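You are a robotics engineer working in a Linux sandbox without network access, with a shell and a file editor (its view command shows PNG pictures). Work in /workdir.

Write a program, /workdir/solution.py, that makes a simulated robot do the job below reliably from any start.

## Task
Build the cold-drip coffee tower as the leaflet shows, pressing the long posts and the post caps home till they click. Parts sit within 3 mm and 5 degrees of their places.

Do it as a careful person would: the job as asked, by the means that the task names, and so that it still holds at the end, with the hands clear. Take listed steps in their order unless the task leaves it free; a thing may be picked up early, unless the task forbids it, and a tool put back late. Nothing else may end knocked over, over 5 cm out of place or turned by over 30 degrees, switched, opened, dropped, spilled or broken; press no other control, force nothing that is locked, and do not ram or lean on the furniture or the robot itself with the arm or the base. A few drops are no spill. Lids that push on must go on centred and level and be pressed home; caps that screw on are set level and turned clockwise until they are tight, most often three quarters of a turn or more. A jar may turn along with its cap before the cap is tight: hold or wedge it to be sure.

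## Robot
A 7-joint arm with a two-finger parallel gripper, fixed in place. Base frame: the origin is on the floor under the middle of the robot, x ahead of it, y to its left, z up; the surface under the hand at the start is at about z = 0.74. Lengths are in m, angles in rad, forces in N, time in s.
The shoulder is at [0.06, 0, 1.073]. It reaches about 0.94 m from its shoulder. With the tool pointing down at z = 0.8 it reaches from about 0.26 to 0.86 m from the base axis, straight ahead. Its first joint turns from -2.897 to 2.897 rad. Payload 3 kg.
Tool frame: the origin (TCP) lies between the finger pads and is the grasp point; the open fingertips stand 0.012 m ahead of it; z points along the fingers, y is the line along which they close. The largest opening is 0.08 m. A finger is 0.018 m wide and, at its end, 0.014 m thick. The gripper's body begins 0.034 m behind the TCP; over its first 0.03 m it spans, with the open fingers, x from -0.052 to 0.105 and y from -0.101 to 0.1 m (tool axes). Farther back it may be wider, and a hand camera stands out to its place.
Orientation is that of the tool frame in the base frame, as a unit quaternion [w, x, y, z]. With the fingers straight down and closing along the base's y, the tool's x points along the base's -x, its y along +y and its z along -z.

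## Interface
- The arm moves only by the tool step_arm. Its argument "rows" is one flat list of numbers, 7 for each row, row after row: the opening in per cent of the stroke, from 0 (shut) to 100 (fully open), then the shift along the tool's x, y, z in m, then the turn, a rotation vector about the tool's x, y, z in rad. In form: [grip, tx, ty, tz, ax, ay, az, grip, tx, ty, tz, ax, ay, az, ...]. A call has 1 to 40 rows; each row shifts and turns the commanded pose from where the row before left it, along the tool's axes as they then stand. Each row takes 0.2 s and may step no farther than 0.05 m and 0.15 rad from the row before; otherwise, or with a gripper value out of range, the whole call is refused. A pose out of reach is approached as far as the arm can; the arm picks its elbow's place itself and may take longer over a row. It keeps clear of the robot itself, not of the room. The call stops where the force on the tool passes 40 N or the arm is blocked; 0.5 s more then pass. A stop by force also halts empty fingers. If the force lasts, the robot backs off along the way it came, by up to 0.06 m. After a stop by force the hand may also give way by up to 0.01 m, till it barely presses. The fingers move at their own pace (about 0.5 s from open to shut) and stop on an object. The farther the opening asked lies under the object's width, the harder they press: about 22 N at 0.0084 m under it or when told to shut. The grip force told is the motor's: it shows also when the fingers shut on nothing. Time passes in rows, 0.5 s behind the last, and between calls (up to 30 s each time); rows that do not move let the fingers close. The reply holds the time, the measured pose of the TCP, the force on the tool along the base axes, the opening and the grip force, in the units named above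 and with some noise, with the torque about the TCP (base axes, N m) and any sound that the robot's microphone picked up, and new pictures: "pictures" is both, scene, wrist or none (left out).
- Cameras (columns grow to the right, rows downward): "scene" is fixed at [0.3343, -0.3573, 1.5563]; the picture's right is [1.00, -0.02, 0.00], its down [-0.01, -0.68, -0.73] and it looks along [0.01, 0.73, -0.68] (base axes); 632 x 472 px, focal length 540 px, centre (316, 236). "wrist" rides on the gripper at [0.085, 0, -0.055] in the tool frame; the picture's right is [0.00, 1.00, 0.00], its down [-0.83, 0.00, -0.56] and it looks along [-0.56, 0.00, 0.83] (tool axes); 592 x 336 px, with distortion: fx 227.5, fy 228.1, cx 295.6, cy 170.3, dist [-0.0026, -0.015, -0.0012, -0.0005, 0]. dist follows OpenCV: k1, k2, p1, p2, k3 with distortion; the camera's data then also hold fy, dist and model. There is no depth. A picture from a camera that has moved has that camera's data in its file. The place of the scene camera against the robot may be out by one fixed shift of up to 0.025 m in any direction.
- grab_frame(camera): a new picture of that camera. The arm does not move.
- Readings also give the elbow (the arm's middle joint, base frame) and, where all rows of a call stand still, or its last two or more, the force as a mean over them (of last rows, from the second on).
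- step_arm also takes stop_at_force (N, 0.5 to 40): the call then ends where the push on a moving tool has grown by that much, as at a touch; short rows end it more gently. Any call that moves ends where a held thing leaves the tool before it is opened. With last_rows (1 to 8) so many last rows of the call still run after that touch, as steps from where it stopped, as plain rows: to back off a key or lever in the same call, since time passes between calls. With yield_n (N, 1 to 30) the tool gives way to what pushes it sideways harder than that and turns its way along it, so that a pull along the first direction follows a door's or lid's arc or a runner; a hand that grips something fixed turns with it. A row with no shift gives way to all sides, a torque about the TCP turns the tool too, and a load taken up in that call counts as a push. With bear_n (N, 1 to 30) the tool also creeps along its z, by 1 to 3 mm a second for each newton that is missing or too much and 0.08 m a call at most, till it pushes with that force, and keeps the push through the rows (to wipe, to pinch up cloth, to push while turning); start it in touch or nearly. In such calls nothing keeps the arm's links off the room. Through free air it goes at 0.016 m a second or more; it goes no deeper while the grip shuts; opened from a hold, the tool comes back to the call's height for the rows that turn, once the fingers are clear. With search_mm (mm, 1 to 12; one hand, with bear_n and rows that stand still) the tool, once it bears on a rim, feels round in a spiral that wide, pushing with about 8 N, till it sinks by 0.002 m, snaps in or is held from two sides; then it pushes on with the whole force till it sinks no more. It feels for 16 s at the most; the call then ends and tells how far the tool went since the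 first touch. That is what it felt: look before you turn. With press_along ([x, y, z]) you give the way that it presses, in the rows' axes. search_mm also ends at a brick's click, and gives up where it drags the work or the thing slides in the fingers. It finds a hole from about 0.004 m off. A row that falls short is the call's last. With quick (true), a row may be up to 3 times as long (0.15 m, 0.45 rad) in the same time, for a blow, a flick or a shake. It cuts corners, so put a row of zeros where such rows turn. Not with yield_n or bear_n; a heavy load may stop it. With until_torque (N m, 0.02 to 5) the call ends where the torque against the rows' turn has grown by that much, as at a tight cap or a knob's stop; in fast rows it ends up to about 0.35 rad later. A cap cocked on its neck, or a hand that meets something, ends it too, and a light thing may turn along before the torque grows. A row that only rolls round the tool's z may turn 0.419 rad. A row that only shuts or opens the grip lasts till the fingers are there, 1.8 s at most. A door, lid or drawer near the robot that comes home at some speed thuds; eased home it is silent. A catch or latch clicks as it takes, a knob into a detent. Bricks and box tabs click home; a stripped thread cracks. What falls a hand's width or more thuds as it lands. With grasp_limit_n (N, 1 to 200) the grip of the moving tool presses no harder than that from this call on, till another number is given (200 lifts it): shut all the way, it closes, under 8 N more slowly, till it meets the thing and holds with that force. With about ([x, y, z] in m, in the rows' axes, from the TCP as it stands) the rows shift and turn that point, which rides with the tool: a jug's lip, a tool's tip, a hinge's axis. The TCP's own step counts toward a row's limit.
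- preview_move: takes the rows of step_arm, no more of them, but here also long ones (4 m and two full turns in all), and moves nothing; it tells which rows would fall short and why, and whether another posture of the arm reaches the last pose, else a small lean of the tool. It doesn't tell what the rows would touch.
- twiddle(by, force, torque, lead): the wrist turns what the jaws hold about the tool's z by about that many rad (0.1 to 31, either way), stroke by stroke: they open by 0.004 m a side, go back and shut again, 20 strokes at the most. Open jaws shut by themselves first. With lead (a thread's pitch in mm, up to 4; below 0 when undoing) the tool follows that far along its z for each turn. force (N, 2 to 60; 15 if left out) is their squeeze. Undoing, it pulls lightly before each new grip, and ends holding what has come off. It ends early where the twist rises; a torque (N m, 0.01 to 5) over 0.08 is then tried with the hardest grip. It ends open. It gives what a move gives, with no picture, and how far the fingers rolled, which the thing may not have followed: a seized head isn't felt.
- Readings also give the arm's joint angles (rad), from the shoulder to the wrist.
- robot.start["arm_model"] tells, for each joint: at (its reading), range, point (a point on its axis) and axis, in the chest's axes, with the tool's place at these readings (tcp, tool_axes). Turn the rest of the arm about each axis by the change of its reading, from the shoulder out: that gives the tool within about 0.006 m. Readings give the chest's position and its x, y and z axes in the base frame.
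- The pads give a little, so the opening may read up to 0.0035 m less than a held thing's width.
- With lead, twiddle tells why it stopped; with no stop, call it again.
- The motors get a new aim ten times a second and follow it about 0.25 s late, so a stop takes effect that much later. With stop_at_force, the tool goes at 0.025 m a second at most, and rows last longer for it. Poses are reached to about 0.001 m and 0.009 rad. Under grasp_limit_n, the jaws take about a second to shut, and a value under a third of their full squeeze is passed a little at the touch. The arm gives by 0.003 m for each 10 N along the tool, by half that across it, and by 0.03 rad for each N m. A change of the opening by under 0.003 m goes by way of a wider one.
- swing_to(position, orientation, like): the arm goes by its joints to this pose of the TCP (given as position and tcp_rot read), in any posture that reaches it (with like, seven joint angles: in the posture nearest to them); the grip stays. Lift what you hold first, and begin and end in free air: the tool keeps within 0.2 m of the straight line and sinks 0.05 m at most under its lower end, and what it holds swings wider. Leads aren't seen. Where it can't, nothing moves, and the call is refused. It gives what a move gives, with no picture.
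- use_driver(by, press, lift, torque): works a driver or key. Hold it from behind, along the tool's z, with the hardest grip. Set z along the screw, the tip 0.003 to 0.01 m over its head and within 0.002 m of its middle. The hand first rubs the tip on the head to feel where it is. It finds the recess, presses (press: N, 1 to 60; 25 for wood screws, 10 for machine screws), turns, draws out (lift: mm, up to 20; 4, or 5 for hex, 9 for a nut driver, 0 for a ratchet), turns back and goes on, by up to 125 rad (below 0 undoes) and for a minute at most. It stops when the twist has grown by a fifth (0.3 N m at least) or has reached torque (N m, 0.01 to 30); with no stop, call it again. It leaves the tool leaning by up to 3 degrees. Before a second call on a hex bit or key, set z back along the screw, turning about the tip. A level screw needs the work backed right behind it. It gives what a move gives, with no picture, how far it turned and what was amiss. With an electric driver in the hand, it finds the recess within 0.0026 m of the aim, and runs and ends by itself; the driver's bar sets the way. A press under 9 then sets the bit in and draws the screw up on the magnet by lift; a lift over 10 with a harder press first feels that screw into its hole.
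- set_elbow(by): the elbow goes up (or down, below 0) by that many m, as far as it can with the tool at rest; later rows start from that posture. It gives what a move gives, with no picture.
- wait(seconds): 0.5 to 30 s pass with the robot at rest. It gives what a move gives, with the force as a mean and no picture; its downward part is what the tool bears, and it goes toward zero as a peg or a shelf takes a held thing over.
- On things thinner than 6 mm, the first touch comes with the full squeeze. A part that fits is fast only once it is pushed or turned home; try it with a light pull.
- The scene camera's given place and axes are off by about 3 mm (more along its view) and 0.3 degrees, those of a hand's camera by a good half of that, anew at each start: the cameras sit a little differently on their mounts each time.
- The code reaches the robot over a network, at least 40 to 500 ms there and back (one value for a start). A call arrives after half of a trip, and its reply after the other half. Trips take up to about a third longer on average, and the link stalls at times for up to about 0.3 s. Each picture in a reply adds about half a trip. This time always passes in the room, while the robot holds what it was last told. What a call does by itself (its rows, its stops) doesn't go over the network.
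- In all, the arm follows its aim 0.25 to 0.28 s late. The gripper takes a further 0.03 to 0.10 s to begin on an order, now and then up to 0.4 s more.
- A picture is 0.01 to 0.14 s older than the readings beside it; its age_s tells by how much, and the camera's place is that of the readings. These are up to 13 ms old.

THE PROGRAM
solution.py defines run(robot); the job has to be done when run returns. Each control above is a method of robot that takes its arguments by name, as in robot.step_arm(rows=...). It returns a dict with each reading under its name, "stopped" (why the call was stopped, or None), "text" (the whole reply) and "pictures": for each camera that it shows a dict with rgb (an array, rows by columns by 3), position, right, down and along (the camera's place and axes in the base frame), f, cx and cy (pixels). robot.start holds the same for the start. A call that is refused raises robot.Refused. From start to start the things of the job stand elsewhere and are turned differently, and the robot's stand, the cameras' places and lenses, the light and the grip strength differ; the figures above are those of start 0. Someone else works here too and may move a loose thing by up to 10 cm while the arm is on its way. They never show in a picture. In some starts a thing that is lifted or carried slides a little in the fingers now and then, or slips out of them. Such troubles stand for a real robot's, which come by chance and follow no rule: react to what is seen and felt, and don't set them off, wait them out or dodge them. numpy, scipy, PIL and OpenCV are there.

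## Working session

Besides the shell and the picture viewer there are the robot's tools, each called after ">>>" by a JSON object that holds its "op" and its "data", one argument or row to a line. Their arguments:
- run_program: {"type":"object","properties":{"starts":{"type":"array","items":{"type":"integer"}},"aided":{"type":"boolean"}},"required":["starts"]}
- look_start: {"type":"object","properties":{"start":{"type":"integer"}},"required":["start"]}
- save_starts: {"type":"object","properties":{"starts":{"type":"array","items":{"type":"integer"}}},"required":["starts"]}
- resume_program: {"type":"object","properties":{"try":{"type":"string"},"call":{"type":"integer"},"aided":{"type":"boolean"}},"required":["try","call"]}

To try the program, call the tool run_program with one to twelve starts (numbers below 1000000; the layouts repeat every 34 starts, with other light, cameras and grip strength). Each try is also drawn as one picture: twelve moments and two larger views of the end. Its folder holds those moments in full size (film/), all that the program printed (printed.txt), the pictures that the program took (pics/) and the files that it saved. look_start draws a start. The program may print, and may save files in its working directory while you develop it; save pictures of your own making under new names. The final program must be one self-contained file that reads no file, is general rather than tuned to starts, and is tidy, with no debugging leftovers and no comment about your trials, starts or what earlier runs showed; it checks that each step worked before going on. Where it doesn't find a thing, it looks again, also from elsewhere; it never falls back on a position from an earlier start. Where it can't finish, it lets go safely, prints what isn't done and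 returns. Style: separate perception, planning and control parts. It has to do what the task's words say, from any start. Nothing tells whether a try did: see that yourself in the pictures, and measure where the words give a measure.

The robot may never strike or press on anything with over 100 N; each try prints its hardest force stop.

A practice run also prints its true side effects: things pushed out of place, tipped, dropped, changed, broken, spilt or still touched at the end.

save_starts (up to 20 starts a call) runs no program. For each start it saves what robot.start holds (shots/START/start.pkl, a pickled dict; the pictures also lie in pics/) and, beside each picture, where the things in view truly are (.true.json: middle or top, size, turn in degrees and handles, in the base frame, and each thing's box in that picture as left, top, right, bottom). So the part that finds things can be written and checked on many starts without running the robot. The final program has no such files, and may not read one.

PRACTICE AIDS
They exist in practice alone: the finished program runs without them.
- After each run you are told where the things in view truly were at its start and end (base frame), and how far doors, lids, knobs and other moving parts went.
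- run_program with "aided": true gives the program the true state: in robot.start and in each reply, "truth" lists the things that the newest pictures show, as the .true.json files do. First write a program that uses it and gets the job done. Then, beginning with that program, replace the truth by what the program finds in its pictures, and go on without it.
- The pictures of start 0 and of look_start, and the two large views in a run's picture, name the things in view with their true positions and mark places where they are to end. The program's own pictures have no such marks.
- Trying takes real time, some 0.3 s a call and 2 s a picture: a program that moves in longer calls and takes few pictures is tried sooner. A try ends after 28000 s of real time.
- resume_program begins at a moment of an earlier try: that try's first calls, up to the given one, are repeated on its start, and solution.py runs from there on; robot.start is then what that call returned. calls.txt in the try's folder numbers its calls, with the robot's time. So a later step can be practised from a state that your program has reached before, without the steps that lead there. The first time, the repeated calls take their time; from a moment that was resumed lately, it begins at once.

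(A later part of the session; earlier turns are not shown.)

```bash
cd /workdir && sed -n 331,600p src/f_plan.py; cat src/g_arm.py
```

```text
def close_to(columns, point):
    return columns[np.hypot(*(columns[:, :2] - point[:2]).T) < 0.45]


def can_take(part, bench):
    near = close_to(obstacles(bench, part), part.middle)
    return any(np.isfinite(grip_cost(part, grip, near, jaw_gap(part), 0.04))
               for choice in grip_choices(part, part.upright) for grip in grips_for(part.pose, *choice))


def transfers(part, goal, bench):
    """The ways to move a part to a goal, the best first: one for each hold and each slant of the fingers to the part."""
    kind, columns, arrived = part.kind, obstacles(bench, part), Part(part.kind, goal)
    here, there = close_to(columns, part.middle), close_to(columns, goal.p)
    level, out = part.upright and arrived.upright, way_out(part, bench.tower)
    freed = Part(kind, part.pose.shifted(out + LIFT * UP))
    pairs = [(grips_for(part.pose, slant, hold, skew), grips_for(goal, slant, hold)) for slant, hold, skew in grip_choices(part, level)]
    choices = [(sum(min(grip.slant_cost for grip in grips) for grips in pair), *pair) for pair in pairs if all(pair)]
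    found = []
    for least, takes, puts in [*sorted(choices, key=lambda choice: choice[0]), (np.inf, [], [])]:
        while found and found[0][0] < least + 1:
            cost, take, put = found.pop(0)
            path = route(take.on(part).shifted(out), put.on(arrived), columns, carried(kind, take.grasp(part)), low=True)
            if path:
                yield Transfer(part, goal, take, put, cost, [take.on(part), take.on(part).shifted(out), *path])
        costs = [grip_cost(part, grip, here, jaw_gap(part), 0.04, bench.shunned)
                 if not out.any() or np.isfinite(grip_cost(freed, grip, here, 0, 0)) else np.inf for grip in takes]
        if np.isfinite(costs).any():
            rise = kind.entry * MM + HOVER
            costs = np.add.outer(costs, [grip_cost(arrived, grip, there, RELEASE_GAP, rise, bench.shunned) for grip in puts])
            if kind is SHELF and level:
                costs[np.subtract.outer(range(len(takes)), range(len(puts))) % (len(YAWS) // 3) > 0] = np.inf
            i, j = np.unravel_index(np.argmin(costs), costs.shape)
            if np.isfinite(costs[i, j]):
                found = sorted([*found, (costs[i, j], takes[i], puts[j])], key=lambda option: option[0])


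def ways_to_fit(step, bench):
    """The ways to do a step. A fallen part goes first, then those near the tower, which hinders more as it grows."""
    parts = [part for part in bench.loose if part.kind is step.kind and (part.upright or step.kind is not SHELF)]
    for part in sorted(parts, key=lambda part: (part.upright, norm(part.pose.p - bench.tower[0].pose.p))):
        for seat in sorted(seats(step, bench.tower), key=lambda pose: -norm(pose.p - part.pose.p)):
            yield from transfers(part, seat.shifted(step.drop * MM * UP), bench)


def imagined(bench, gone=(), come=()):
    """The bench as it would be without some of its loose parts, and with others."""
    other = copy(bench)
    other.loose = [part for part in bench.loose if part not in gone] + list(come)
    return other


def stranded(bench):
    """The parts that the hand could not bring to the tower from where they are when their turn comes."""
    future, found = bench, []
    for step in steps_left(bench.tower):
        way = next(ways_to_fit(step, future), None)
        part = way.part if way else next((part for part in future.loose if part.kind is step.kind), None)
        if part and not way:
            found.append(part)
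        future = imagined(future, gone=[part])
        future.tower = future.tower + [Part(step.kind, seats(step, future.tower)[0])]
    return found


def in_the_way(part, bench):
    """The fewest of its neighbours that have to go before the hand can get at a part."""
    others = sorted((other for other in bench.loose if other is not part and other.kind.stands),
                    key=lambda other: norm(flat(other.middle - part.middle)) - other.kind.radius)[:4]
    groups = (group for count in range(4) for group in combinations(others, count))
    return next((group for group in groups if can_take(part, imagined(bench, gone=group))), ())


def free_poses(part, shapes, bench, most):
    """Clear places within easy reach for a part in one of these poses about the origin, the best first."""
    columns, spots, table = obstacles(bench, part), bench.spots[:, :3], KDTree(bench.spots[:, :2])
    shy = [bench.tower[0], *(other for other in bench.loose if not other.upright and other is not part)]
    ease = np.min([np.hypot(*(spots - other.middle).T[:2]) for other in shy], 0).clip(0, 0.28)
    ease -= 0.4 * np.abs(np.hypot(*(spots - SHOULDER).T[:2]) - 0.54)
    options = []
    for shape in shapes:
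        room = np.full(len(spots), 0.06)
        for x, y, _, radius in columns_of([Part(part.kind, shape)]):
            off, nearest = table.query(spots[:, :2] + [x, y])
            room = np.minimum(room, gaps(np.c_[spots + [x, y, 0], room], columns)[0].min(1) - radius)
            room = np.minimum(room, bench.spots[nearest, 3] - off - radius - 0.015)
        options += [(2 * free + easy, shape.shifted(spot)) for spot, free, easy in zip(spots, room, ease) if free > 0.012]
    best = [part.pose]
    for _, pose in sorted(options, key=lambda option: -option[0]):
        if len(best) <= most and all(norm(pose.p - other.p) + 0.08 * norm(pose.axis - other.axis) > 0.05 for other in best):
            best.append(pose)
    return best[1:]


def ways_to_stand(part, bench):
    """The ways to stand a part in a clear place."""
    if part.kind.stands and can_take(part, bench):
        for pose in free_poses(part, [standing((0, 0, 0), part.pose.yaw)], bench, 8):
            yield from transfers(part, pose, bench)


def onward_cost(part, bench):
    """How awkward it is to set a fallen part upright: on the table, or else in its seat if that is ready."""
    step = next(step for step in steps_left(bench.tower) if step.kind is part.kind)
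    ready = any(other.kind is step.guide for other in bench.tower)
    way = next(chain(ways_to_stand(part, bench), transfers(part, seats(step, bench.tower)[0], bench) if ready else ()), None)
    return way.cost if way else np.inf


def ways_to_lay(part, bench):
    """The ways to lay a fallen part in a clear place from which it is easier to set upright."""
    kind = part.kind
    if part.upright or kind is SHELF or not can_take(part, bench):
        return
    shapes = [pointing(kind.radius * UP - kind.height / 2 * heading(yaw), heading(yaw)) for yaw in YAWS[::3]]
    awkward = []
    for pose in free_poses(part, shapes, bench, 30):
        laid = Part(kind, pose)
        way = next(transfers(part, pose, bench), None)
        cost = onward_cost(laid, imagined(bench, gone=[part], come=[laid])) if way else np.inf
        if cost < EASY:
            yield way
        elif way:
            awkward.append((cost, way))
    yield from (way for _, way in sorted(awkward, key=lambda option: option[0]))


def clear_sideways(tool, lower, whole):
    """Whether the hand can get to this pose from the side with shut fingers. lower leaves out the shelves and their load."""
    body = robot_balls(tool)
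    high = body[body[:, 2] + body[:, 3] > UNDER_SHELF]
    return (headroom(tool) > 0 and clearances(placed(fingers(0), tool), lower).min() > 1 * MM
            and min(clearances(body, lower).min(), clearances(high, whole).min()) > 6 * MM)


def shoves(part, bench):
    """The ways to push a lying rod lengthwise with the shut fingers so that it can be taken.

    Each is three poses of the tool: where it comes down, behind the rod, and at the end of the push.
    """
    kind, table = part.kind, KDTree(bench.spots[:, :2])
    if np.sin(part.pose.lean) < 0.9 or kind.height < 4 * kind.radius:
        return
    stump = copy(bench)
    stump.tower = [other for other in bench.tower if other.pose.p[2] < UNDER_SHELF]
    lower, whole, with_part = obstacles(stump, part), obstacles(bench, part), obstacles(bench)
    grips = [Grip(yaw, pitch, Hold(3.5, 0)) for pitch in np.arange(-42, 43, 7) * DEG for yaw in YAWS]
    for length, side in product(np.arange(20, 140, 15) * MM, (1, -1)):
        ahead = side * unit(flat(part.pose.axis))
        moved = Part(kind, part.pose.shifted(length * ahead))
        off, nearest = table.query((moved.middle + 0.03 * ahead)[:2])
        if (bench.spots[nearest, 3] - off < 0.03 or not can_slide(part, moved.pose, lower)
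                or not can_take(moved, imagined(bench, gone=[part], come=[moved]))):
            continue
        behind = flat(part.middle) + TABLE * UP - (kind.height / 2 + 0.03) * ahead
        outward = cross(UP, ahead) * np.sign(cross(UP, ahead) @ (behind - bench.tower[0].pose.p))
        for out in (0.005, 0.03, 0.06):
            spot = Part(CAP, standing(behind + out * outward))
            costs = [grip_cost(spot, grip, with_part, 0, 0.04, bench.shunned) for grip in grips]
            for index in np.argsort(costs)[:np.isfinite(costs).sum()]:
                down = grips[index].on(spot)
                start = down.shifted((0.005 - out) * outward)
                end = start.shifted((length + 0.018) * ahead)
                if all(clear_sideways(between(start, pose, share), lower, whole)
                       for pose in (end, down) for share in np.linspace(1, 0, 10)):
                    yield down, start, end
                    break


def pressing_pose(part, bench):
    """A pose in which the shut fingertips rest on top of a part, or None."""
    grips = [Grip(yaw, pitch, Hold(part.kind.height / MM, 0)) for pitch in PITCHES for yaw in YAWS[::2]]
    columns = obstacles(bench, part)
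    costs = [grip_cost(part, grip, columns, 0.0, 0.01, bench.shunned) for grip in grips]
    tool = grips[np.argmin(costs)].on(part)
    return tool.shifted(-FINGERTIP * flat(tool.axis)) if np.isfinite(min(costs)) else None


def pillar_tops(tower):
    """The topmost part over each of the base's sockets, the one added last first."""
    pillars = [[part for part in tower[1:] if norm(flat(part.pose.p - socket)) < 0.02] for socket in tower[0].pose(SOCKETS * MM)]
    return sorted((pillar[-1] for pillar in pillars if pillar), key=tower.index, reverse=True)


def backdrop_shift(way, hover, tower):
    """Where to hold a part, from over its seat, so that both stand out in a picture."""
    if way.part.kind is LONG_POST and way.part.upright:
        return flat(tower[0].pose.p - way.goal.p)
    return -2 * way.put.hold.offset * MM * hover.R[:, 1]


def next_probe(misses):
    """Where an opening most likely is (along, across), given the offsets at which a part caught on its rim."""
    grid = np.dstack(np.meshgrid(*[np.arange(-16, 17) * 0.5 * MM] * 2))
    chance = np.exp(-0.5 * ((grid / [3 * MM, 2 * MM]) ** 2).sum(2))
    for miss in misses:
        chance *= 1 - 0.9 * np.exp(-(np.linalg.norm(grid - miss, axis=2) / (1.3 * MM)) ** 4)
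    return grid.reshape(-1, 2)[np.argmax(ndimage.gaussian_filter(chance, 1.5))]


def within_reach(pose):
    """The pose, or one nearer to the robot if the arm cannot stretch that far."""
    while headroom(pose) < 0 and outreach(pose.p) > 0.5:
        pose = pose.shifted(-0.01 * heading(azimuth(pose.p)))
    return pose


def resting_pose(angle):
    """A pose high over everything on the table."""
    return Pose(polar(0.45, angle, TABLE + 0.52), hand_down(angle))


def survey_poses(base, turned=0.0):
    """Rows of places from which the hand camera sees the whole table round the base, the outer row last."""
    rows = [(0.33, -10, (-36, 0, 36)), (np.clip(outreach(base) - 0.1, 0.42, 0.55), 0, (45, 15, -15, -45)),
            (min(outreach(base) + 0.08, 0.72), 0, (-44, -22, 0, 22, 44))]
    return [[Pose(polar(radius, azimuth(base) + turn * DEG, TABLE + 0.32),
                  hand_down(azimuth(base) + turn * DEG + turned, pitch * DEG))
             for turn in turns] for radius, pitch, turns in rows]


def pose_toward(point, height, turn, back=0.03):
    spot = point - back * heading(azimuth(point) + turn * DEG)
    return Pose(polar(max(outreach(spot), 0.32), azimuth(spot), TABLE + height), hand_down(azimuth(spot) + turn * DEG))


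def poses_round(point, height):
    """Three poses from which the hand camera looks at a point, each from another side."""
    return [pose_toward(point, height, turn) for turn in SIDES]


def poses_close_to(point, columns):
    """Poses on three sides of a point, each with as near and as free a view of it as the things round it allow."""
    def rated(turn, back, aside):
        pose = within_reach(pose_toward(point, point[2] - TABLE + 0.15 + back / 2, turn + aside, back))
        pose = pose.shifted(rise_needed(robot_balls(pose), columns, 0.04) * UP)
        beside, above = gaps(np.linspace(point, pose(HAND_CAMERA), 20), columns)
        hidden = ((beside == 0) & (above < 0)).any(1).mean()
        feasible = headroom(pose) >= 0 and WRIST_TURN[0] <= (turn + aside) * DEG <= WRIST_TURN[1]
        return norm(pose(HAND_CAMERA) - point) + hidden + abs(aside) / 1000 + (not feasible), pose

    return [min((rated(turn, back, aside) for back in (0.03, 0.08, 0.13, 0.18) for aside in range(-50, 51, 25)),
                key=lambda option: option[0])[1] for turn in SIDES]


# ============================================================== control

class Trouble(Exception):
    """A step did not work. place is where to look for the cause, if not under the hand."""

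    def __init__(self, message, place=None):
        super().__init__(message)
        self.place = place


class Dropped(Trouble):
    """The part has left the fingers."""


class Lost(Exception):
    """A part that the job needs cannot be found."""


class Arm:
    """Moves the tool, and keeps track of what it was told and of what it felt and heard."""

    def __init__(self, robot):
        self.robot = robot
        self.clicks = 0     # joints heard to click home, less those heard to come loose
        self.note(robot.start)
        self.aim = self.tool
        self.jaws = STROKE

    def note(self, reply):
        self.reply = reply
        w, x, y, z = reply['tcp_rot']
        self.tool = Pose(reply['position'], Rotation.from_quat([x, y, z, w]).as_matrix())
        self.force = np.array(reply.get('mean force', reply['contact_force']))
        self.opening = reply['grip_width']
        for line in reply['text'].splitlines():
            if line.startswith('heard:'):
                self.clicks += line.count('snap') - line.count('pop')

    def rows(self, poses):
        rows = []
        for last, pose in zip([self.aim] + poses, poses):
            step = last.inverse() @ pose
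            rows += [100 * self.jaws / STROKE, *step.p, *turn_of(step.R)]
        return [float(number) for number in rows]

    def can_follow(self, poses):
        """Whether the arm's joints would let the tool go through the poses."""
        picked = np.unique(np.linspace(0, len(poses) - 1, 38).round().astype(int))
        try:
            return 'row' not in self.robot.preview_move(rows=self.rows([poses[i] for i in picked])).get('would fall short', '')
        except self.robot.Refused:
            return False

    def send(self, poses, **options):
        """One call with a row for each pose. Tells whether it ended at a touch that was asked for."""
        try:
            self.note(self.robot.step_arm(rows=self.rows(poses), **options))
        except self.robot.Refused as refusal:
            raise Trouble(f'the arm refused a move ({refusal})') from refusal
        began, self.aim = self.aim, poses[-1]
        stopped = self.reply['stopped']
        if stopped and 'as was asked' in self.reply['text']:
            way = unit(self.aim.p - began.p)
            self.aim = Pose(began.p + way * (way @ (self.tool.p - began.p)), began.R)
            return True
        if stopped or 'out of reach' in self.reply['text']:
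            self.aim = self.tool
            if 'left the tool' in self.reply['text']:
                raise Dropped('the part slipped out of the fingers')
            raise Trouble(f'the arm was stopped ({stopped or "out of reach"})')
        return False

    def steps(self, poses, stride):
        steps = []
        for last, pose in zip([self.aim] + poses, poses):
            count = int(max(norm(pose.p - last.p) / stride, norm(turn_of(last.R.T @ pose.R)) / 0.14)) + 1
            steps += [between(last, pose, (k + 1) / count) for k in range(count)]
        return steps

    def move(self, *poses, stride=0.04, rest=0, **options):
        """Goes through the poses in free air."""
        steps = self.steps(list(poses), stride) + [poses[-1]] * rest
        while len(steps) > 40:
            self.send(steps[:30])
            self.raise_elbow()
            steps = steps[30:]
        self.send(steps, **options)

    def raise_elbow(self):
        """Turns of the wrist make the elbow swing aside and down. This brings it back to where the plans take it to be."""
        if self.reply['elbow'][2] < arm_joints(self.tool)[1][2] - 6 * MM:
            self.note(self.robot.set_elbow(by=0.3))

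    @property
    def twisted(self):
        angles = self.reply['joint angles']
        return abs(angles[2]) > 1.2 or abs(angles[4]) > 2.0

    def swing_to(self, pose):
        """Swings the arm by its joints to a pose, in the posture in which all its hinges are level."""
        x, y, z, w = Rotation.from_matrix(pose.R).as_quat().tolist()
        like = [azimuth(pose.p), 0.0, 0.0, 1.8, 0.0, 1.3, 0.0]
        with suppress(self.robot.Refused):
            self.note(self.robot.swing_to(position=pose.p.tolist(), orientation=[w, x, y, z], like=like))
            self.aim = self.tool

    def climb(self, height):
        """Feels its way up toward that height, a stretch at a time where the joints are at their ends."""
        for _ in range(25):
            with suppress(Trouble):
                self.feel(max(height - self.tool.p[2], 0) * UP, 12, stride=0.01)
                break

    def feel(self, shift, force, stride=0.002):
        """Goes straight on, slowly, until the shift is made or the tool meets that force. Tells whether it did."""
        steps = self.steps([self.aim.shifted(shift)], stride) if norm(shift) > 0.5 * MM else []
        return any(self.send(steps[k:k + 40], stop_at_force=force) for k in range(0, len(steps), 40))

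    def correct(self, pose, share=1.0):
        """Makes the move that the readings show to be left to a pose nearby, or a share of it."""
        self.move(Pose(self.aim.p + share * (pose.p - self.tool.p),
                       rotation(share * turn_of(pose.R @ self.tool.R.T)) @ self.aim.R), stride=0.02, rest=1)

    def sink_to(self, pose, force):
        """Goes level to over a pose nearby and feels its way down to it. Tells whether it met something."""
        down = max(self.tool.p[2] - pose.p[2], 0) * UP
        self.correct(pose.shifted(down))
        return self.feel(-down, force, stride=0.005)

    def settle_at(self, pose, tolerance):
        for share in (1.0, 0.7, 0.6, 0.5):
            left = pose.p - self.tool.p
            if norm(left * [1, 1, 0.5]) < tolerance and norm(turn_of(pose.R @ self.tool.R.T)) < 0.008:
                break
            self.correct(pose, share)

    def set_jaws(self, opening):
        self.jaws = min(opening, STROKE)
        self.send([self.aim])

    def picture(self, *poses, stride=0.04):
        """What the hand camera shows once the tool has gone through the poses and come to rest."""
        self.move(*(poses or [self.aim]), stride=stride, rest=3 if poses else 0, pictures='wrist')
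        return self.reply['pictures']['wrist']
```

```bash
cd /workdir && cat src/h_job.py
```

```text
# ============================================================== the job

LOOK_HEIGHT = 15 * MM
CLOSE_REACHES = (12, 8, 5, 3, 2, 1.5)
TOUCH, NUDGE = 3.5, 8
CLICK_FORCES, REFIT_FORCES = (14, 22, 30), (3.5, 8, 3.5, 14, 3.5, 22)
PROBES = (1, 4, 6, 8)   # how often a part is tried in its seat after each new look at it
SETBACKS = 14


class Builder:
    def __init__(self, robot):
        self.arm, self.bench = Arm(robot), Bench()
        self.scene = View(robot.start['pictures']['scene'])
        self.correction = np.zeros(6)   # of the hand camera's place
        self.held = None                # the part in the fingers, its pose in the tool's axes
        self.way = None                 # the transfer begun last
        self.slid = 0.0                 # how far it has been seen to slide down since
        self.changed = True             # whether parts have come to new places since the last look ahead
        self.sweeps = 0                 # how often the table has been searched, each time from a little elsewhere

    # ---------------------------------------------------------- getting about

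    def load(self):
        balls = fingers(self.arm.jaws if self.held is None else self.arm.opening)
        return balls if self.held is None else np.vstack([balls, carried(self.held.kind, self.held.pose)])

    def raised(self, pose, margin):
        """The pose, as much higher as it takes for the arm and its load to be clear of everything."""
        balls = np.vstack([robot_balls(pose), placed(self.load(), pose)])
        return pose.shifted(rise_needed(balls, obstacles(self.bench), margin) * UP)

    def route_to(self, goal):
        """Poses that lead to the goal, straight or else by way of a high place; None if there are none."""
        def leg(start, end):
            return route(start, end, obstacles(self.bench), self.load(), low=self.held is not None)

        direct, high = leg(self.arm.aim, goal), resting_pose(azimuth(self.arm.aim.p + goal.p - SHOULDER))
        legs = [direct] if direct else [leg(self.arm.aim, high), leg(high, goal)]
        return list(chain(*legs)) if all(legs) else None

    def unwind(self):
        """Steep grips can leave the arm twisted or cramped. This undoes that, high over the table and with the hand empty."""
        room = headroom(self.arm.tool)
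        if self.held is None and (self.arm.twisted or room < -0.02):
            high = resting_pose(azimuth(self.arm.tool.p))
            way = self.route_to(high)
            if way and self.arm.can_follow(way):
                self.arm.move(way[0], *way)
            else:
                self.arm.climb(min(high.p[2], self.arm.tool.p[2] + abs(room)))
            self.arm.swing_to(high)

    def travel(self, *goals):
        """Goes up, across and down to the first of the goals that it can get to, feeling its way on the last stretch."""
        self.unwind()
        poses = next(filter(None, map(self.route_to, goals)), None)
        if poses is None:
            raise Trouble('the arm has no clear way')
        self.arm.move(poses[0], *poses[:-1])
        self.arm.raise_elbow()
        if self.arm.feel(poses[-1].p - self.arm.aim.p, 5, stride=0.005):
            raise Trouble('the hand met something on its way down')

    def choose(self, ways):
        """The first of the transfers that the arm can make from here, or None."""
        self.unwind()
        for way in ways:
            if max(abs(way.take.pitch), abs(way.put.pitch)) < 25 * DEG:
                return way
            approach = self.route_to(way.path[0])
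            if approach and self.arm.can_follow(approach + way.path):
                return way
        return None

    # ---------------------------------------------------------- looking

    def view(self, *poses):
        return View(self.arm.picture(*poses), self.arm.tool, self.arm.opening, self.correction)

    def views_from(self, poses):
        """A view from each pose, or from over it, with the empty hand. Poses that it cannot get to are left out."""
        views = []
        for pose in poses:
            self.unwind()
            way = self.route_to(self.raised(within_reach(pose), 0.04))
            if way:
                self.arm.move(way[0])
                self.arm.jaws = 4 * MM
                views.append(self.view(*way))
                self.arm.raise_elbow()
        return views or [self.view()]

    def find_base(self):
        """Roughly where the base is: from the scene camera, or else by looking round."""
        guesses = Chart([self.scene], SHOULDER, 0.9).guesses(BASE, 1)
        ahead = azimuth(self.arm.tool.p)
        for turn in (0, -70, 70):
            if not guesses:
                views = self.views_from(survey_poses(polar(0.55, ahead + turn * DEG, TABLE))[0])
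                guesses = Chart(views, SHOULDER, 0.9).guesses(BASE, 1)
        if not guesses:
            raise Trouble('the tower base is nowhere to be seen')
        return guesses[0][0]

    def survey(self):
        """Looks over the whole table, calibrates the hand camera on the base, and finds the parts."""
        middle = self.find_base()
        near, between_rows, far = survey_poses(middle)
        views = self.views_from(near + between_rows)
        twins = self.views_from([pose.nudged([0, shift, 0, 0, 0, 0]) for pose in far for shift in (-0.015, 0.015)])
        views += twins[::2]
        seen = views
        for _ in range(3):
            middle = next((point for point, _ in Chart(seen, middle, 0.25).guesses(BASE, 1)), middle)
            seen = self.views_from(poses_round(middle, 0.24))
            base = with_sockets(seen, Part(BASE, standing(middle)))
            self.correction, base.pose, fit = calibrate(seen + best_views(views, base, 4), base)
            if fit.support > 0.6:
                break
        else:
            raise Trouble('the tower base could not be measured')
        for view in views + twins + seen:
            view.camera = view.given.nudged(self.correction)
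        self.bench.tower = [base]
        self.bench.take_in(Chart(views + seen, middle, 0.7))
        self.bench.clutter = clutter_in(zip(twins[::2], twins[1::2]), self.bench.parts)
        self.search(views + seen)
        self.bench.clutter = clutter_in(zip(twins[::2], twins[1::2]), self.bench.parts)
        self.bench.spots = Chart(views + seen, middle, 0.7).table_points(self.bench.parts)

    def search(self, views=()):
        """Looks over the whole table, from two sides if need be, for whatever is missing."""
        middle, views = self.bench.tower[0].pose.p, list(views)
        for turned in (np.pi, 0.0):
            if self.bench.missing():
                self.sweeps += 1
                views += self.views_from(chain(*survey_poses(middle, turned + 0.3 * np.sin(self.sweeps))))
                self.find_standing(views, middle, 0.7)
        self.find_strays(views, middle, 0.7)

    def look_closer(self, part, views):
        """The part as it shows from close by, whichever way up it is; None if it is not there."""
        others = [other for other in self.bench.parts if other is not part]
        closer = self.views_from(poses_close_to(part.middle, obstacles(self.bench, part)))
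        return find_astray(closer + best_views(views, part, 2), part.kind, others, poses_near(part))

    def find_standing(self, views, middle, half):
        """Seeks the missing parts upright on the table, and makes sure that each one found has not in fact toppled."""
        for part in self.bench.take_in(Chart(views, middle, half)):
            seen = self.look_closer(part, views)
            if seen and not seen.upright:
                part.pose = seen.pose

    def find_strays(self, views, middle, half):
        """Seeks the missing parts in any pose, and goes to have a close look at each that the views suggest."""
        for kind in self.bench.missing():
            part = self.bench.stray(views, kind, middle, half)
            part = part and self.look_closer(part, views)
            if part:
                self.bench.take_back(part)

    def review(self, place):
        """Looks round a place where something went wrong, and finds the parts that are no longer where they were."""
        bench = self.bench
        views = self.views_from(poses_round(place, 0.26))
        if norm(flat(place - bench.tower[0].pose.p)) < 0.15 and not bench.follow_tower(views):
            views += self.views_from(poses_round(bench.tower[0].pose.p, 0.4))
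            if not bench.follow_tower(views):
                raise Trouble('the tower is nowhere to be seen')
        bench.check(views, place)
        self.find_standing(views, place, 0.25)
        self.find_strays(views, place, 0.25)
        self.search()
        self.changed = True

    def measure_tower(self, view):
        """Follows the tower if the view shows it to have slid a little."""
        held = [Part(self.held.kind, view.tool @ self.held.pose)] if self.held else []
        motion, fit = locate([view], self.bench.tower, self.bench.loose + held, 2 * MM, 0.02, CLOSE_REACHES[1:])
        if fit.count > 60:
            if fit.support < 0.4:
                raise Trouble('the tower is not where it was')
            self.bench.move_tower(motion)

    def regrasp(self, grasp):
        self.slid += max(self.arm.tool(self.held.pose.p)[2] - self.arm.tool(grasp.p)[2], 0)
        self.held.pose = grasp

    def measure_grasp(self, *poses):
        view = self.view(*poses)
        self.regrasp(locate_in_hand(view, self.held.kind, self.held.pose))
        return view

    # ---------------------------------------------------------- handling

    def take(self, way):
        """Looks at the part once more from just over it, grips it and lifts it."""
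        self.way, part, kind, arm = way, way.part, way.part.kind, self.arm
        tool = way.take.on(part)
        over = (columns_of([part])[:, 2].max() + LOOK_HEIGHT + way.take.depth - tool.p[2]) * UP
        arm.jaws = way.take.opening(jaw_gap(part))
        self.travel(tool.shifted(over))
        turns = kind is SHELF or not part.upright
        motion, fit = locate([self.view()], [part], self.bench.parts, 4 * MM, 0.03 * turns, CLOSE_REACHES)
        if fit.support < 0.45:
            raise Trouble(f'the {kind.name} is not where it was')
        part.pose = motion @ part.pose
        way.take.yaw += motion.yaw
        tool = way.take.on(part)
        if arm.sink_to(tool, TOUCH):
            if arm.tool.p[2] > tool.p[2] + 4 * MM:
                raise Trouble(f'the fingers met something over the {kind.name}')
            tool = at_height(tool, arm.tool.p[2] + 1.5 * MM)
        arm.settle_at(tool, 1.0 * MM)
        arm.set_jaws(0)
        if abs(arm.opening + 1 * MM - way.take.width) > 2.2 * MM:
            arm.set_jaws(way.take.opening(jaw_gap(part)))
            raise Trouble(f'the fingers did not get hold of the {kind.name}')
        self.held = Part(kind, squared_up(kind, arm.tool.inverse() @ part.pose))
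        self.bench.remove(part)
        out, self.slid = way_out(part, self.bench.tower), 0.0
        part.pose = (arm.tool @ self.held.pose if way.take.skew else part.pose).shifted(out)
        self.measure_grasp(*(arm.aim.shifted(share * LIFT * UP) for share in (0.13, 0.33, 0.6, 1)))
        if arm.feel(out, NUDGE, stride=0.005):
            raise Trouble(f'the {kind.name} is caught under the shelf')

    def holding_at(self, goal, grip):
        """The tool's pose, near that grip, at which the held part is at the goal."""
        grasp, R = self.held.pose, hand_down(grip.yaw, grip.pitch)
        R = swing_between(R @ grasp.axis, goal.axis) @ R
        if self.held.kind is SHELF and self.way.part.upright:
            R = rotation(UP * wrap(goal.yaw - Pose(R=R @ grasp.R).yaw, 120 * DEG)) @ R
        return Pose(goal.p - R @ grasp.p, R)

    def lower_into(self, goal, grip, entry, probes, misses, beyond=4 * MM, slack=1.6 * MM):
        """Lowers the held part to the goal, or up to beyond it, and tells whether it clicked or came within slack of it.

        Where it catches on a rim, the place is added to misses, and the part is lifted and tried a little to the side.
        """
        arm, axes, clicks = self.arm, np.array([heading(grip.yaw), heading(grip.yaw + np.pi / 2)]), self.arm.clicks

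        def offset():
            return (arm.tool @ self.held.pose).p - goal.p

        for _ in range(probes):
            start = self.holding_at(goal, grip).shifted((entry + 3 * MM) * UP + next_probe(misses) @ axes)
            if not arm.sink_to(start, TOUCH):
                arm.settle_at(start, 0.6 * MM)
                depth = max(beyond, self.slid * (self.slid > 2.5 * MM))
                for force, stride in ((TOUCH, 2 * MM), (NUDGE, 1 * MM)):
                    arm.feel(-(offset()[2] + depth) * UP, force, stride)
                    if offset()[2] < 1.6 * MM or arm.clicks > clicks:
                        return True
            self.regrasp(self.held.pose.shifted(slide_in_hand(self.view(), self.held.kind, self.held.pose)))
            if offset()[2] < slack:
                return True
            misses.append(axes @ offset())
            arm.move(arm.aim.shifted(max(entry + 5 * MM - offset()[2], 5 * MM) * UP), stride=0.005, rest=2)
        return False

    def let_go(self):
        """Opens the fingers and draws them up off the part. Returns the part where it was left."""
        part, arm = Part(self.held.kind, self.arm.tool @ self.held.pose), self.arm
        self.held = None
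        arm.set_jaws(self.way.put.opening(RELEASE_GAP))
        rise = columns_of([part])[:, 2].max() + 0.025 - arm.aim.p[2]
        higher = np.clip(headroom(arm.aim), rise, rise + 0.035)
        arm.move(arm.aim.shifted(rise * UP), arm.aim.shifted(higher * UP), stride=0.01)
        return part

    def set_down(self, goal, grip, slot=None):
        """Puts the held part on the table, or back in its slot of the rack."""
        entry = self.held.kind.entry * MM if slot else 0.0
        self.travel(self.holding_at(goal, grip).shifted((entry + HOVER) * UP))
        self.measure_grasp()
        if not slot:
            if not self.arm.sink_to(self.holding_at(goal, grip).shifted(5 * MM * UP), TOUCH):
                self.arm.feel(-(9 * MM + self.slid) * UP, TOUCH)
        elif not self.lower_into(goal, grip, entry, sum(PROBES), []):
            raise Trouble(f'the {self.held.kind.name} does not go back into the rack')
        part = self.let_go()
        self.bench.add(Part(part.kind, goal if slot else Pose(flat(part.pose.p) + goal.p[2] * UP, goal.R), slot))

    def press(self, part, forces, clicks):
        """Presses on a part of the tower with the shut fingers, with each force in turn, until that many joints have clicked."""
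        arm, tool = self.arm, pressing_pose(part, self.bench)
        if tool is not None:
            arm.jaws = 0
            self.travel(tool.shifted(8 * MM * UP))
            arm.settle_at(tool.shifted(5 * MM * UP), 1.0 * MM)
            for force in forces:
                if arm.clicks < clicks:
                    arm.feel((tool.p[2] - arm.tool.p[2] - 14 * MM) * UP, force, stride=0.001)
            arm.move(tool.shifted(20 * MM * UP), stride=0.01)

    # ---------------------------------------------------------- the steps

    def line_up(self, step, way):
        """Brings the held part near its seat, and measures it and the tower in one view. Returns the seat and the grip."""
        hover = self.holding_at(way.goal, way.put).shifted(((step.kind.entry - step.drop) * MM + HOVER) * UP)
        self.travel(self.raised(within_reach(hover.shifted(backdrop_shift(way, hover, self.bench.tower))), 0.02), hover)
        self.measure_tower(self.measure_grasp())
        seat = min(seats(step, self.bench.tower), key=lambda pose: norm(pose.p - way.goal.p))
        grip = replace(way.put, yaw=way.put.yaw + seat.yaw - way.goal.yaw)
        hover = self.holding_at(seat, grip).shifted((step.kind.entry * MM + HOVER) * UP)
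        if hover.p[2] > self.arm.tool.p[2] + 3 * MM:
            self.arm.move(self.arm.aim.shifted((hover.p[2] - self.arm.tool.p[2]) * UP))
        return seat, grip

    def fit(self, step, way):
        """Puts the held part into its seat, and looks whether it is there."""
        misses, entry = [], (step.kind.entry - step.drop) * MM
        for probes in PROBES:
            grasp = self.held.pose
            seat, grip = self.line_up(step, way)
            if norm(grasp.p - self.held.pose.p) > 1.5 * MM:
                misses.clear()
            if self.lower_into(seat.shifted(step.drop * MM * UP), grip, entry, probes, misses,
                               beyond=0.0 if step.drop else 4 * MM, slack=entry / 4 if step.socket else 1.6 * MM):
                break
        else:
            raise Trouble(f'the {step.kind.name} does not go in')
        pose = standing(seat.p, self.let_go().pose.yaw)
        part, view = Part(step.kind, pose), self.view()
        motion, fit = locate([view], [part], self.bench.parts, 1.5 * MM, 0.01 * (step.kind is SHELF))
        if fit.count > 20 and (fit.support < 0.5 or norm(motion(seat.p) - seat.p) > 3 * MM):
            raise Trouble(f'the {step.kind.name} does not sit right')
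        self.bench.tower.append(part)
        self.measure_tower(view)
        part.pose = motion @ pose

    def clicks_due(self):
        return sum(step.clicks for step in LEAFLET) - sum(step.clicks for step in steps_left(self.bench.tower))

    def secure(self):
        """Presses on the pillars in turn, as long as a joint that should be home was last heard to be loose."""
        for force in REFIT_FORCES:
            for part in pillar_tops(self.bench.tower):
                if self.arm.clicks < self.clicks_due():
                    self.press(part, [force], self.clicks_due())

    def move_aside(self, ways):
        """Takes a part to a clear place, by the first of these ways that the arm can make. Tells whether there was one."""
        way = self.choose(ways)
        if way:
            self.take(way)
            self.set_down(way.goal, way.put)
            self.bench.staged.append(self.bench.loose[-1].middle)
            if not (way.part.upright and way.goal.lean < UPRIGHT):
                self.review(self.bench.loose[-1].middle)
        return way is not None

    def shove(self, part):
        """Pushes a lying part to where the hand can take it. Tells whether there was a way."""
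        arm = self.arm
        for down, start, end in shoves(part, self.bench):
            arm.jaws = 0
            approach = self.route_to(down)
            if approach and arm.can_follow([*approach, start, end]):
                self.travel(down)
                arm.settle_at(down, 1.0 * MM)
                with suppress(Trouble):
                    if not arm.feel(start.p - down.p, TOUCH, stride=0.004):
                        arm.feel(end.p - start.p, TOUCH, stride=0.004)
                for pose in (start, down):
                    arm.feel(pose.p + 3 * MM * UP - arm.aim.p, NUDGE, stride=0.004)
                self.bench.shunned.append(down)
                self.review(part.middle + (end.p - start.p) / 2)
                return True
        return False

    def make_way(self, part):
        """Moves a part to where the hand can bring it from, or else what stands in its way. Tells whether it could."""
        bench = self.bench
        if self.move_aside(chain(ways_to_stand(part, bench), ways_to_lay(part, bench))):
            return True
        return any([self.move_aside(ways_to_stand(other, bench)) for other in in_the_way(part, bench)]) or self.shove(part)

    def prepare(self):
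        """Sees to one part that has fallen over or is badly placed. Tells whether there was any."""
        bench = self.bench
        for part in [part for part in bench.loose if not part.upright]:
            in_turn = part.kind is steps_left(bench.tower)[0].kind
            by_tower = norm(flat(part.middle - bench.tower[0].pose.p)) < BASE.radius + part.kind.height / 2
            awkward = onward_cost(part, bench) > EASY if in_turn or part.kind.stands else by_tower
            if awkward and not bench.is_staged(part) and self.move_aside(ways_to_lay(part, bench)):
                return True
            if self.move_aside(ways_to_stand(part, bench)):
                return True
        return any(self.make_way(part) for part in stranded(bench) if not bench.is_staged(part))

    def advance(self, step):
        """Does the step, or what has to be done before it."""
        if self.bench.tower[-1].kind in (LONG_POST, CAP) and not step.clicks:
            self.secure()
        if self.changed and self.prepare():
            return
        self.changed = False
        wanted = [part for part in self.bench.loose if part.kind is step.kind]
        if not wanted:
            self.search()
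            if not any(part.kind is step.kind for part in self.bench.loose):
                raise Lost(f'the {step.kind.name} is nowhere to be seen')
            return
        way = self.choose(ways_to_fit(step, self.bench))
        if way is None:
            if not any(self.make_way(part) for part in wanted):
                raise Trouble(f'the hand cannot get at the {step.kind.name}', wanted[0].middle)
            return
        self.take(way)
        self.arm.clicks = min(self.arm.clicks, self.clicks_due())
        clicks = self.arm.clicks + 1
        self.fit(step, way)
        if step.clicks and self.arm.clicks < clicks:
            self.press(self.bench.tower[-1], CLICK_FORCES, clicks)

    def free_hand(self):
        """Puts back what is held, and lifts the hand clear."""
        arm = self.arm
        if self.held and arm.opening < self.way.take.width - 5 * MM:
            self.held = None
        self.unwind()
        if arm.feel(self.raised(arm.aim, HOVER).p - arm.aim.p, 12, stride=0.005) and self.held:
            self.let_go()
        if self.held:
            try:
                self.set_down(self.way.part.pose, self.way.take, self.way.part.slot)
            except Trouble as trouble:
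                if self.held and not isinstance(trouble, Dropped):
                    arm.feel((TABLE + 0.016 - arm.tool.p[2]) * UP, TOUCH, stride=0.005)
                    self.let_go()
                self.held = None

    def withdraw(self):
        """Takes the hand up and away from the tower."""
        self.travel(resting_pose(azimuth(self.bench.tower[0].pose.p if self.bench.tower else self.arm.tool.p) + 40 * DEG))

    def build(self):
        """Works through the leaflet. After a setback it looks at what has changed and goes on from there."""
        self.survey()
        place, setbacks = None, 0
        for _ in range(len(LEAFLET) + 3 * SETBACKS):
            try:
                if place is not None:
                    self.free_hand()
                    self.review(place)
                    place = None
                for step in steps_left(self.bench.tower)[:1]:
                    self.advance(step)
                if not steps_left(self.bench.tower):
                    return self.secure()
            except Trouble as trouble:
                print(f'Setback: {trouble}.')
                place = next(point for point in (place, trouble.place, self.arm.tool.p) if point is not None)
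                setbacks += 1
                if isinstance(trouble, Dropped):
                    self.held = None
                else:
                    self.bench.shunned += [self.arm.tool, *(self.way.path[:1] if self.way else ())]
                if setbacks == SETBACKS:
                    break

    def report(self):
        left = [step.kind.name for step in steps_left(self.bench.tower)]
        if left:
            print(f'Not done: these parts are not in the tower: {", ".join(left)}.')
        if self.arm.clicks < self.clicks_due():
            print('Not done: a post or a cap was not heard to click home.')
        elif not left:
            print('The tower is built.')


def run(robot):
    builder = Builder(robot)
    for stage in (builder.build, builder.free_hand, builder.withdraw):
        try:
            stage()
        except Exception as failure:
            print(f'Stopped: {failure}.')
    builder.report()
```

```bash
cd /workdir/dev && cat ed.py && cat reg.py par.sh && cat juggle.py drop.py drops.json
```

```text
def sub(f, a, b, n=1):
    f='/workdir/src/'+f; s=open(f).read(); assert s.count(a)>=1, (f,a); open(f,'w').write(s.replace(a,b) if n==0 else s.replace(a,b,n))
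def between(f, a, z, b):
    f='/workdir/src/'+f; s=open(f).read(); i=s.index(a); j=s.index(z,i) if z else len(s); open(f,'w').write(s[:i]+b+s[j:])
exec(open('/workdir/dev/P.py').read())
import time
cases=pickle.load(open('/workdir/dev/cases.pkl','rb'))
fix={('035_start108',86):([.6697,.063,.7865],[.09,-.9,.42]),('036_start6',53):([.635,-.064,.786],None),('036_start0',59):([.086,.61,.755],None),('036_start0',88):([-.029,.635,.758],None)}
for c in cases:
    k=(c['run'],c['views'][0])
    if k in fix: c['want']=(np.array(fix[k][0]),fix[k][1] and unit(np.array(fix[k][1])))
    if k==('036_start0',115): c['want']=None
cases=[c for c in cases if c['want'] is not None]
def setup(c):
    V=[loadv(c['run'],n) for n in c['views']]; k=KN[c['kind']]; nx=loadv(c['run'],c['views'][-1]+1)
    known=[p for p in nx.tower+nx.loose if not (p.kind is k and norm(p.middle-c['want'][0])<.015)]
    return V,k,known,max(p.middle[2] for p in nx.tower)+.12
def judge(c,p):
    if p is None: return 'NONE'
    d=norm(p.middle-c['want'][0])*1e3; a=np.arccos(np.clip(p.pose.axis@c['want'][1],-1,1))/DEG if c['want'][1] is not None else 0
    return ('ok  ' if d<7 and (a<15 or a>165 and p.kind in (CAP,LONG_POST)) else 'NEAR' if d<20 else 'BAD ')+' %.0fmm %.0fdeg lean %.0f'%(d,a,p.pose.lean/DEG)
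if __name__=='__main__':
    sel=sys.argv[1]; part,of=map(int,sys.argv[2].split('/')) if len(sys.argv)>2 else (0,1)
    if len(sys.argv)>3: exec(open(sys.argv[3]).read())
    posts=[c for c in cases if c['kind'] in('long post','short post')]; rest=[c for c in cases if c['kind'] not in('long post','short post')]
    C=dict(all=cases,posts=posts,some=posts[::3],rest=rest).get(sel) or [c for c in cases if any(s in c['kind'] for s in sel.split(','))]
    for c in C[part::of]:
        V,k,known,ceil=setup(c); t=time.time()
        p=find_astray(V,k,known,stray_guesses(V,k,known,c['place'],.25,ceil))
        sup=locate_freely(V,p,known,1e-4,1e-3,(1.5,))[1].support if p else 0
        print(c['run'].replace('_start',':'),c['views'][0],c['kind'],judge(c,p),'sup %.2f %.0fs'%(sup,time.time()-t),flush=True)
#!/bin/bash
# par.sh script sel [extra]: two halves at once
cd /workdir; export OMP_NUM_THREADS=1 OPENCV_FOR_THREADS_NUM=1
python dev/$1 $2 0/2 $3 > /tmp/h0.txt 2>&1 & python dev/$1 $2 1/2 $3 > /tmp/h1.txt 2>&1; wait; sort -k3,4 -s /tmp/h0.txt /tmp/h1.txt

# ---- drop each standing kind over a free place, then find and right it (development only)
import os as _os, re as _rx
_start = int((_rx.findall(r'start(\d+)', _os.getcwd()) or [0])[-1])
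def _truths(b, name):
    return [np.array(t['centre']) for t in b.arm.reply.get('truth', []) if t['name'] == name]
def _juggle(b):
    rng = np.random.default_rng(_start); arm, B = b.arm, b.bench
    b.survey()
    for kind in [KINDS_J[i] for i in rng.permutation(len(KINDS_J))]:
        place = None
        try:
            part = next((p for p in B.loose if p.kind is kind and p.upright), None)
            way = part and b.choose(ways_to_stand(part, B))
            if not way: _log('  JUGGLE no way', kind.name); continue
            b.take(way)
            h, tilt = rng.uniform(.08, .22), rng.uniform(8, 30) * DEG
            at = b.raised(b.holding_at(way.goal, way.put).shifted(h * UP), .03); b.travel(at)
            ax = heading(rng.uniform(0, 6.28)); at = Pose(at.p, rotation(ax * tilt) @ at.R); arm.move(at, rest=2)
            arm.set_jaws(way.take.width + .016); b.held = None; place = way.goal.p
            arm.move(Pose(at.p + .03 * UP, rotation(-ax * tilt) @ at.R), rest=8)
            _log('  FORCED DROP', kind.name, 'h %.0f tilt %.0f at' % (h * 1e3, tilt / DEG), _mm(place))
        except Trouble as t:
            place = arm.tool.p
            if isinstance(t, Dropped): b.held = None
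        tries = 0
        for _ in range(7):
            try:
                if place is not None:
                    b.free_hand(); b.review(place); place = None
                    _log('  JUGGLE state', [_desc(p) for p in B.loose if p.kind is kind], 'missing', [k.name for k in B.missing()])
                if not RIGHT_J or all(p.upright for p in B.loose if p.kind is kind) or not b.prepare(): break
            except Trouble as t:
                place = t.place if t.place is not None else arm.tool.p; tries += 1
                if isinstance(t, Dropped): b.held = None
                else: B.shunned += [arm.tool, *b.way.path[:1]]
                if tries > 2: break
        b.free_hand()
        _log('  JUGGLE end', kind.name, 'LOST' if kind in B.missing() else 'ok' if all(p.upright for p in B.loose if p.kind is kind) else 'FALLEN')
        for k in B.missing(): k.count -= 1
KINDS_J, RIGHT_J = [FLASK, CARAFE, CYLINDER, FILTER, SHOWER_LID, FUNNEL_LID, FLASK_LID, CAP], True
Builder.build = _juggle
_traced('build')
Builder.report = lambda b: None

# ---- forced drops (development only)
import os as _os, re as _rx, json as _js
_start = int((_rx.findall(r'start(\d+)', _os.getcwd()) or [-1])[-1])
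_plan = _js.load(open('/workdir/dev/drops.json')).get(str(_start), {})
_drops, _stop, _count = [tuple(d) for d in _plan.get('drops', [])], _plan.get('stop'), {}
class _Done(Exception): pass
_take0, _travel0, _advance0 = Builder.take, Builder.travel, Builder.advance
def _take(b, way):
    _count[way.part.kind.name] = _count.get(way.part.kind.name, 0) + 1
    _take0(b, way)
def _travel(b, *goals):
    goal = next(g for g in goals if b.route_to(g) or g is goals[-1])
    hit = [d for d in _drops if b.held and d[0] == b.held.kind.name and d[1] == _count[d[0]]]
    if hit:
        _drops.remove(hit[0]); poses = b.route_to(goal); steps = b.arm.steps(poses[:-1], 0.04)
        k = max(int(hit[0][2] * len(steps)), 0)
        if k > 3: b.arm.move(*steps[:k - 3])
        rows = b.arm.rows(steps[max(k - 3, 0):k + 3])
        for i in range(7 * min(k, 2), len(rows), 7): rows[i] = min(100, (b.way.take.hold.width + 12) / .8)
        b.arm.note(b.arm.robot.step_arm(rows=rows)); b.arm.aim = b.arm.tool
        b.arm.set_jaws(0); _log('  FORCED DROP', hit[0], _mm(b.arm.tool.p))
        raise Dropped('the part slipped out of the fingers')
    _travel0(b, *goals)
def _advance(b, step):
    if _stop and len(b.bench.tower) >= _stop: raise _Done()
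    _advance0(b, step)
Builder.take, Builder.travel, Builder.advance = _take, _travel, _advance
_build0 = Builder.build
def _build(b):
    try: _build0(b)
    except _Done: pass
Builder.build = _build
SETBACKS = _plan.get('setbacks', 6)
_run1 = run
def run(robot):
    if not _plan: return print('no plan', _os.getcwd())
    _run1(robot)
_survey0, _advance1, _hid = Builder.survey, Builder.advance, []
def _survey(b):
    _survey0(b)
    if 'tangent' in _plan:
        B = b.bench; part = next(p for p in B.loose if p.kind is SHORT_POST); c = B.tower[0].pose.p
        F = imagined(B, gone=[p for p in B.loose if p.kind not in (CAP, FLASK, FLASK_LID, NEEDLE)]); F.tower = list(B.tower)
        for step in LEAFLET[:11]: F.tower.append(Part(step.kind, seats(step, F.tower)[0]))
        for a, s in product(np.arange(0, 360, 30) * DEG + azimuth(c), (1, -1)):
            t = s * heading(a + np.pi / 2); pose = pointing(c + _plan['tangent'] * MM * heading(a) + .01 * UP - .0645 * t, t); laid = Part(SHORT_POST, pose)
            if clearances(np.c_[pose(np.linspace(0, .129, 9)[:, None] * UP), [.01] * 9], obstacles(B)).min() < .004 or can_take(laid, imagined(F, come=[laid])): continue
            way = b.choose(transfers(part, pose, B))
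            if way and next(shoves(laid, imagined(F, come=[laid])), None):
                b.take(way); b.set_down(way.goal, way.put); _hid.append(B.clutter); B.clutter = np.vstack([B.clutter, columns_of([B.loose.pop()])]); _log('  TANGENT laid'); break
def _advance2(b, step):
    if _hid and len(b.bench.tower) == 12: b.bench.clutter = _hid.pop()
    _advance1(b, step)
Builder.survey, Builder.advance = _survey, _advance2
{"83":{"drops":[["glass carafe",1,0.3],["short post",1,0.5],["valve needle",1,0.3]],"setbacks":9},
 "84":{"drops":[["long post",2,0.7],["grounds cylinder",1,0.2],["short post",3,0.3]],"setbacks":9},
 "85":{"drops":[["round shelf",1,0.2],["short post",2,0.7],["water flask",1,0.15]],"setbacks":9},
 "86":{"tangent":108,"drops":[["flask lid",1,0.6]],"setbacks":9},
 "87":{"drops":[["long post",3,0.9],["short post",1,0.25],["post cap",1,0.9]],"setbacks":9},
 "88":{"tangent":106,"drops":[["valve needle",1,0.7]],"setbacks":9}}
```

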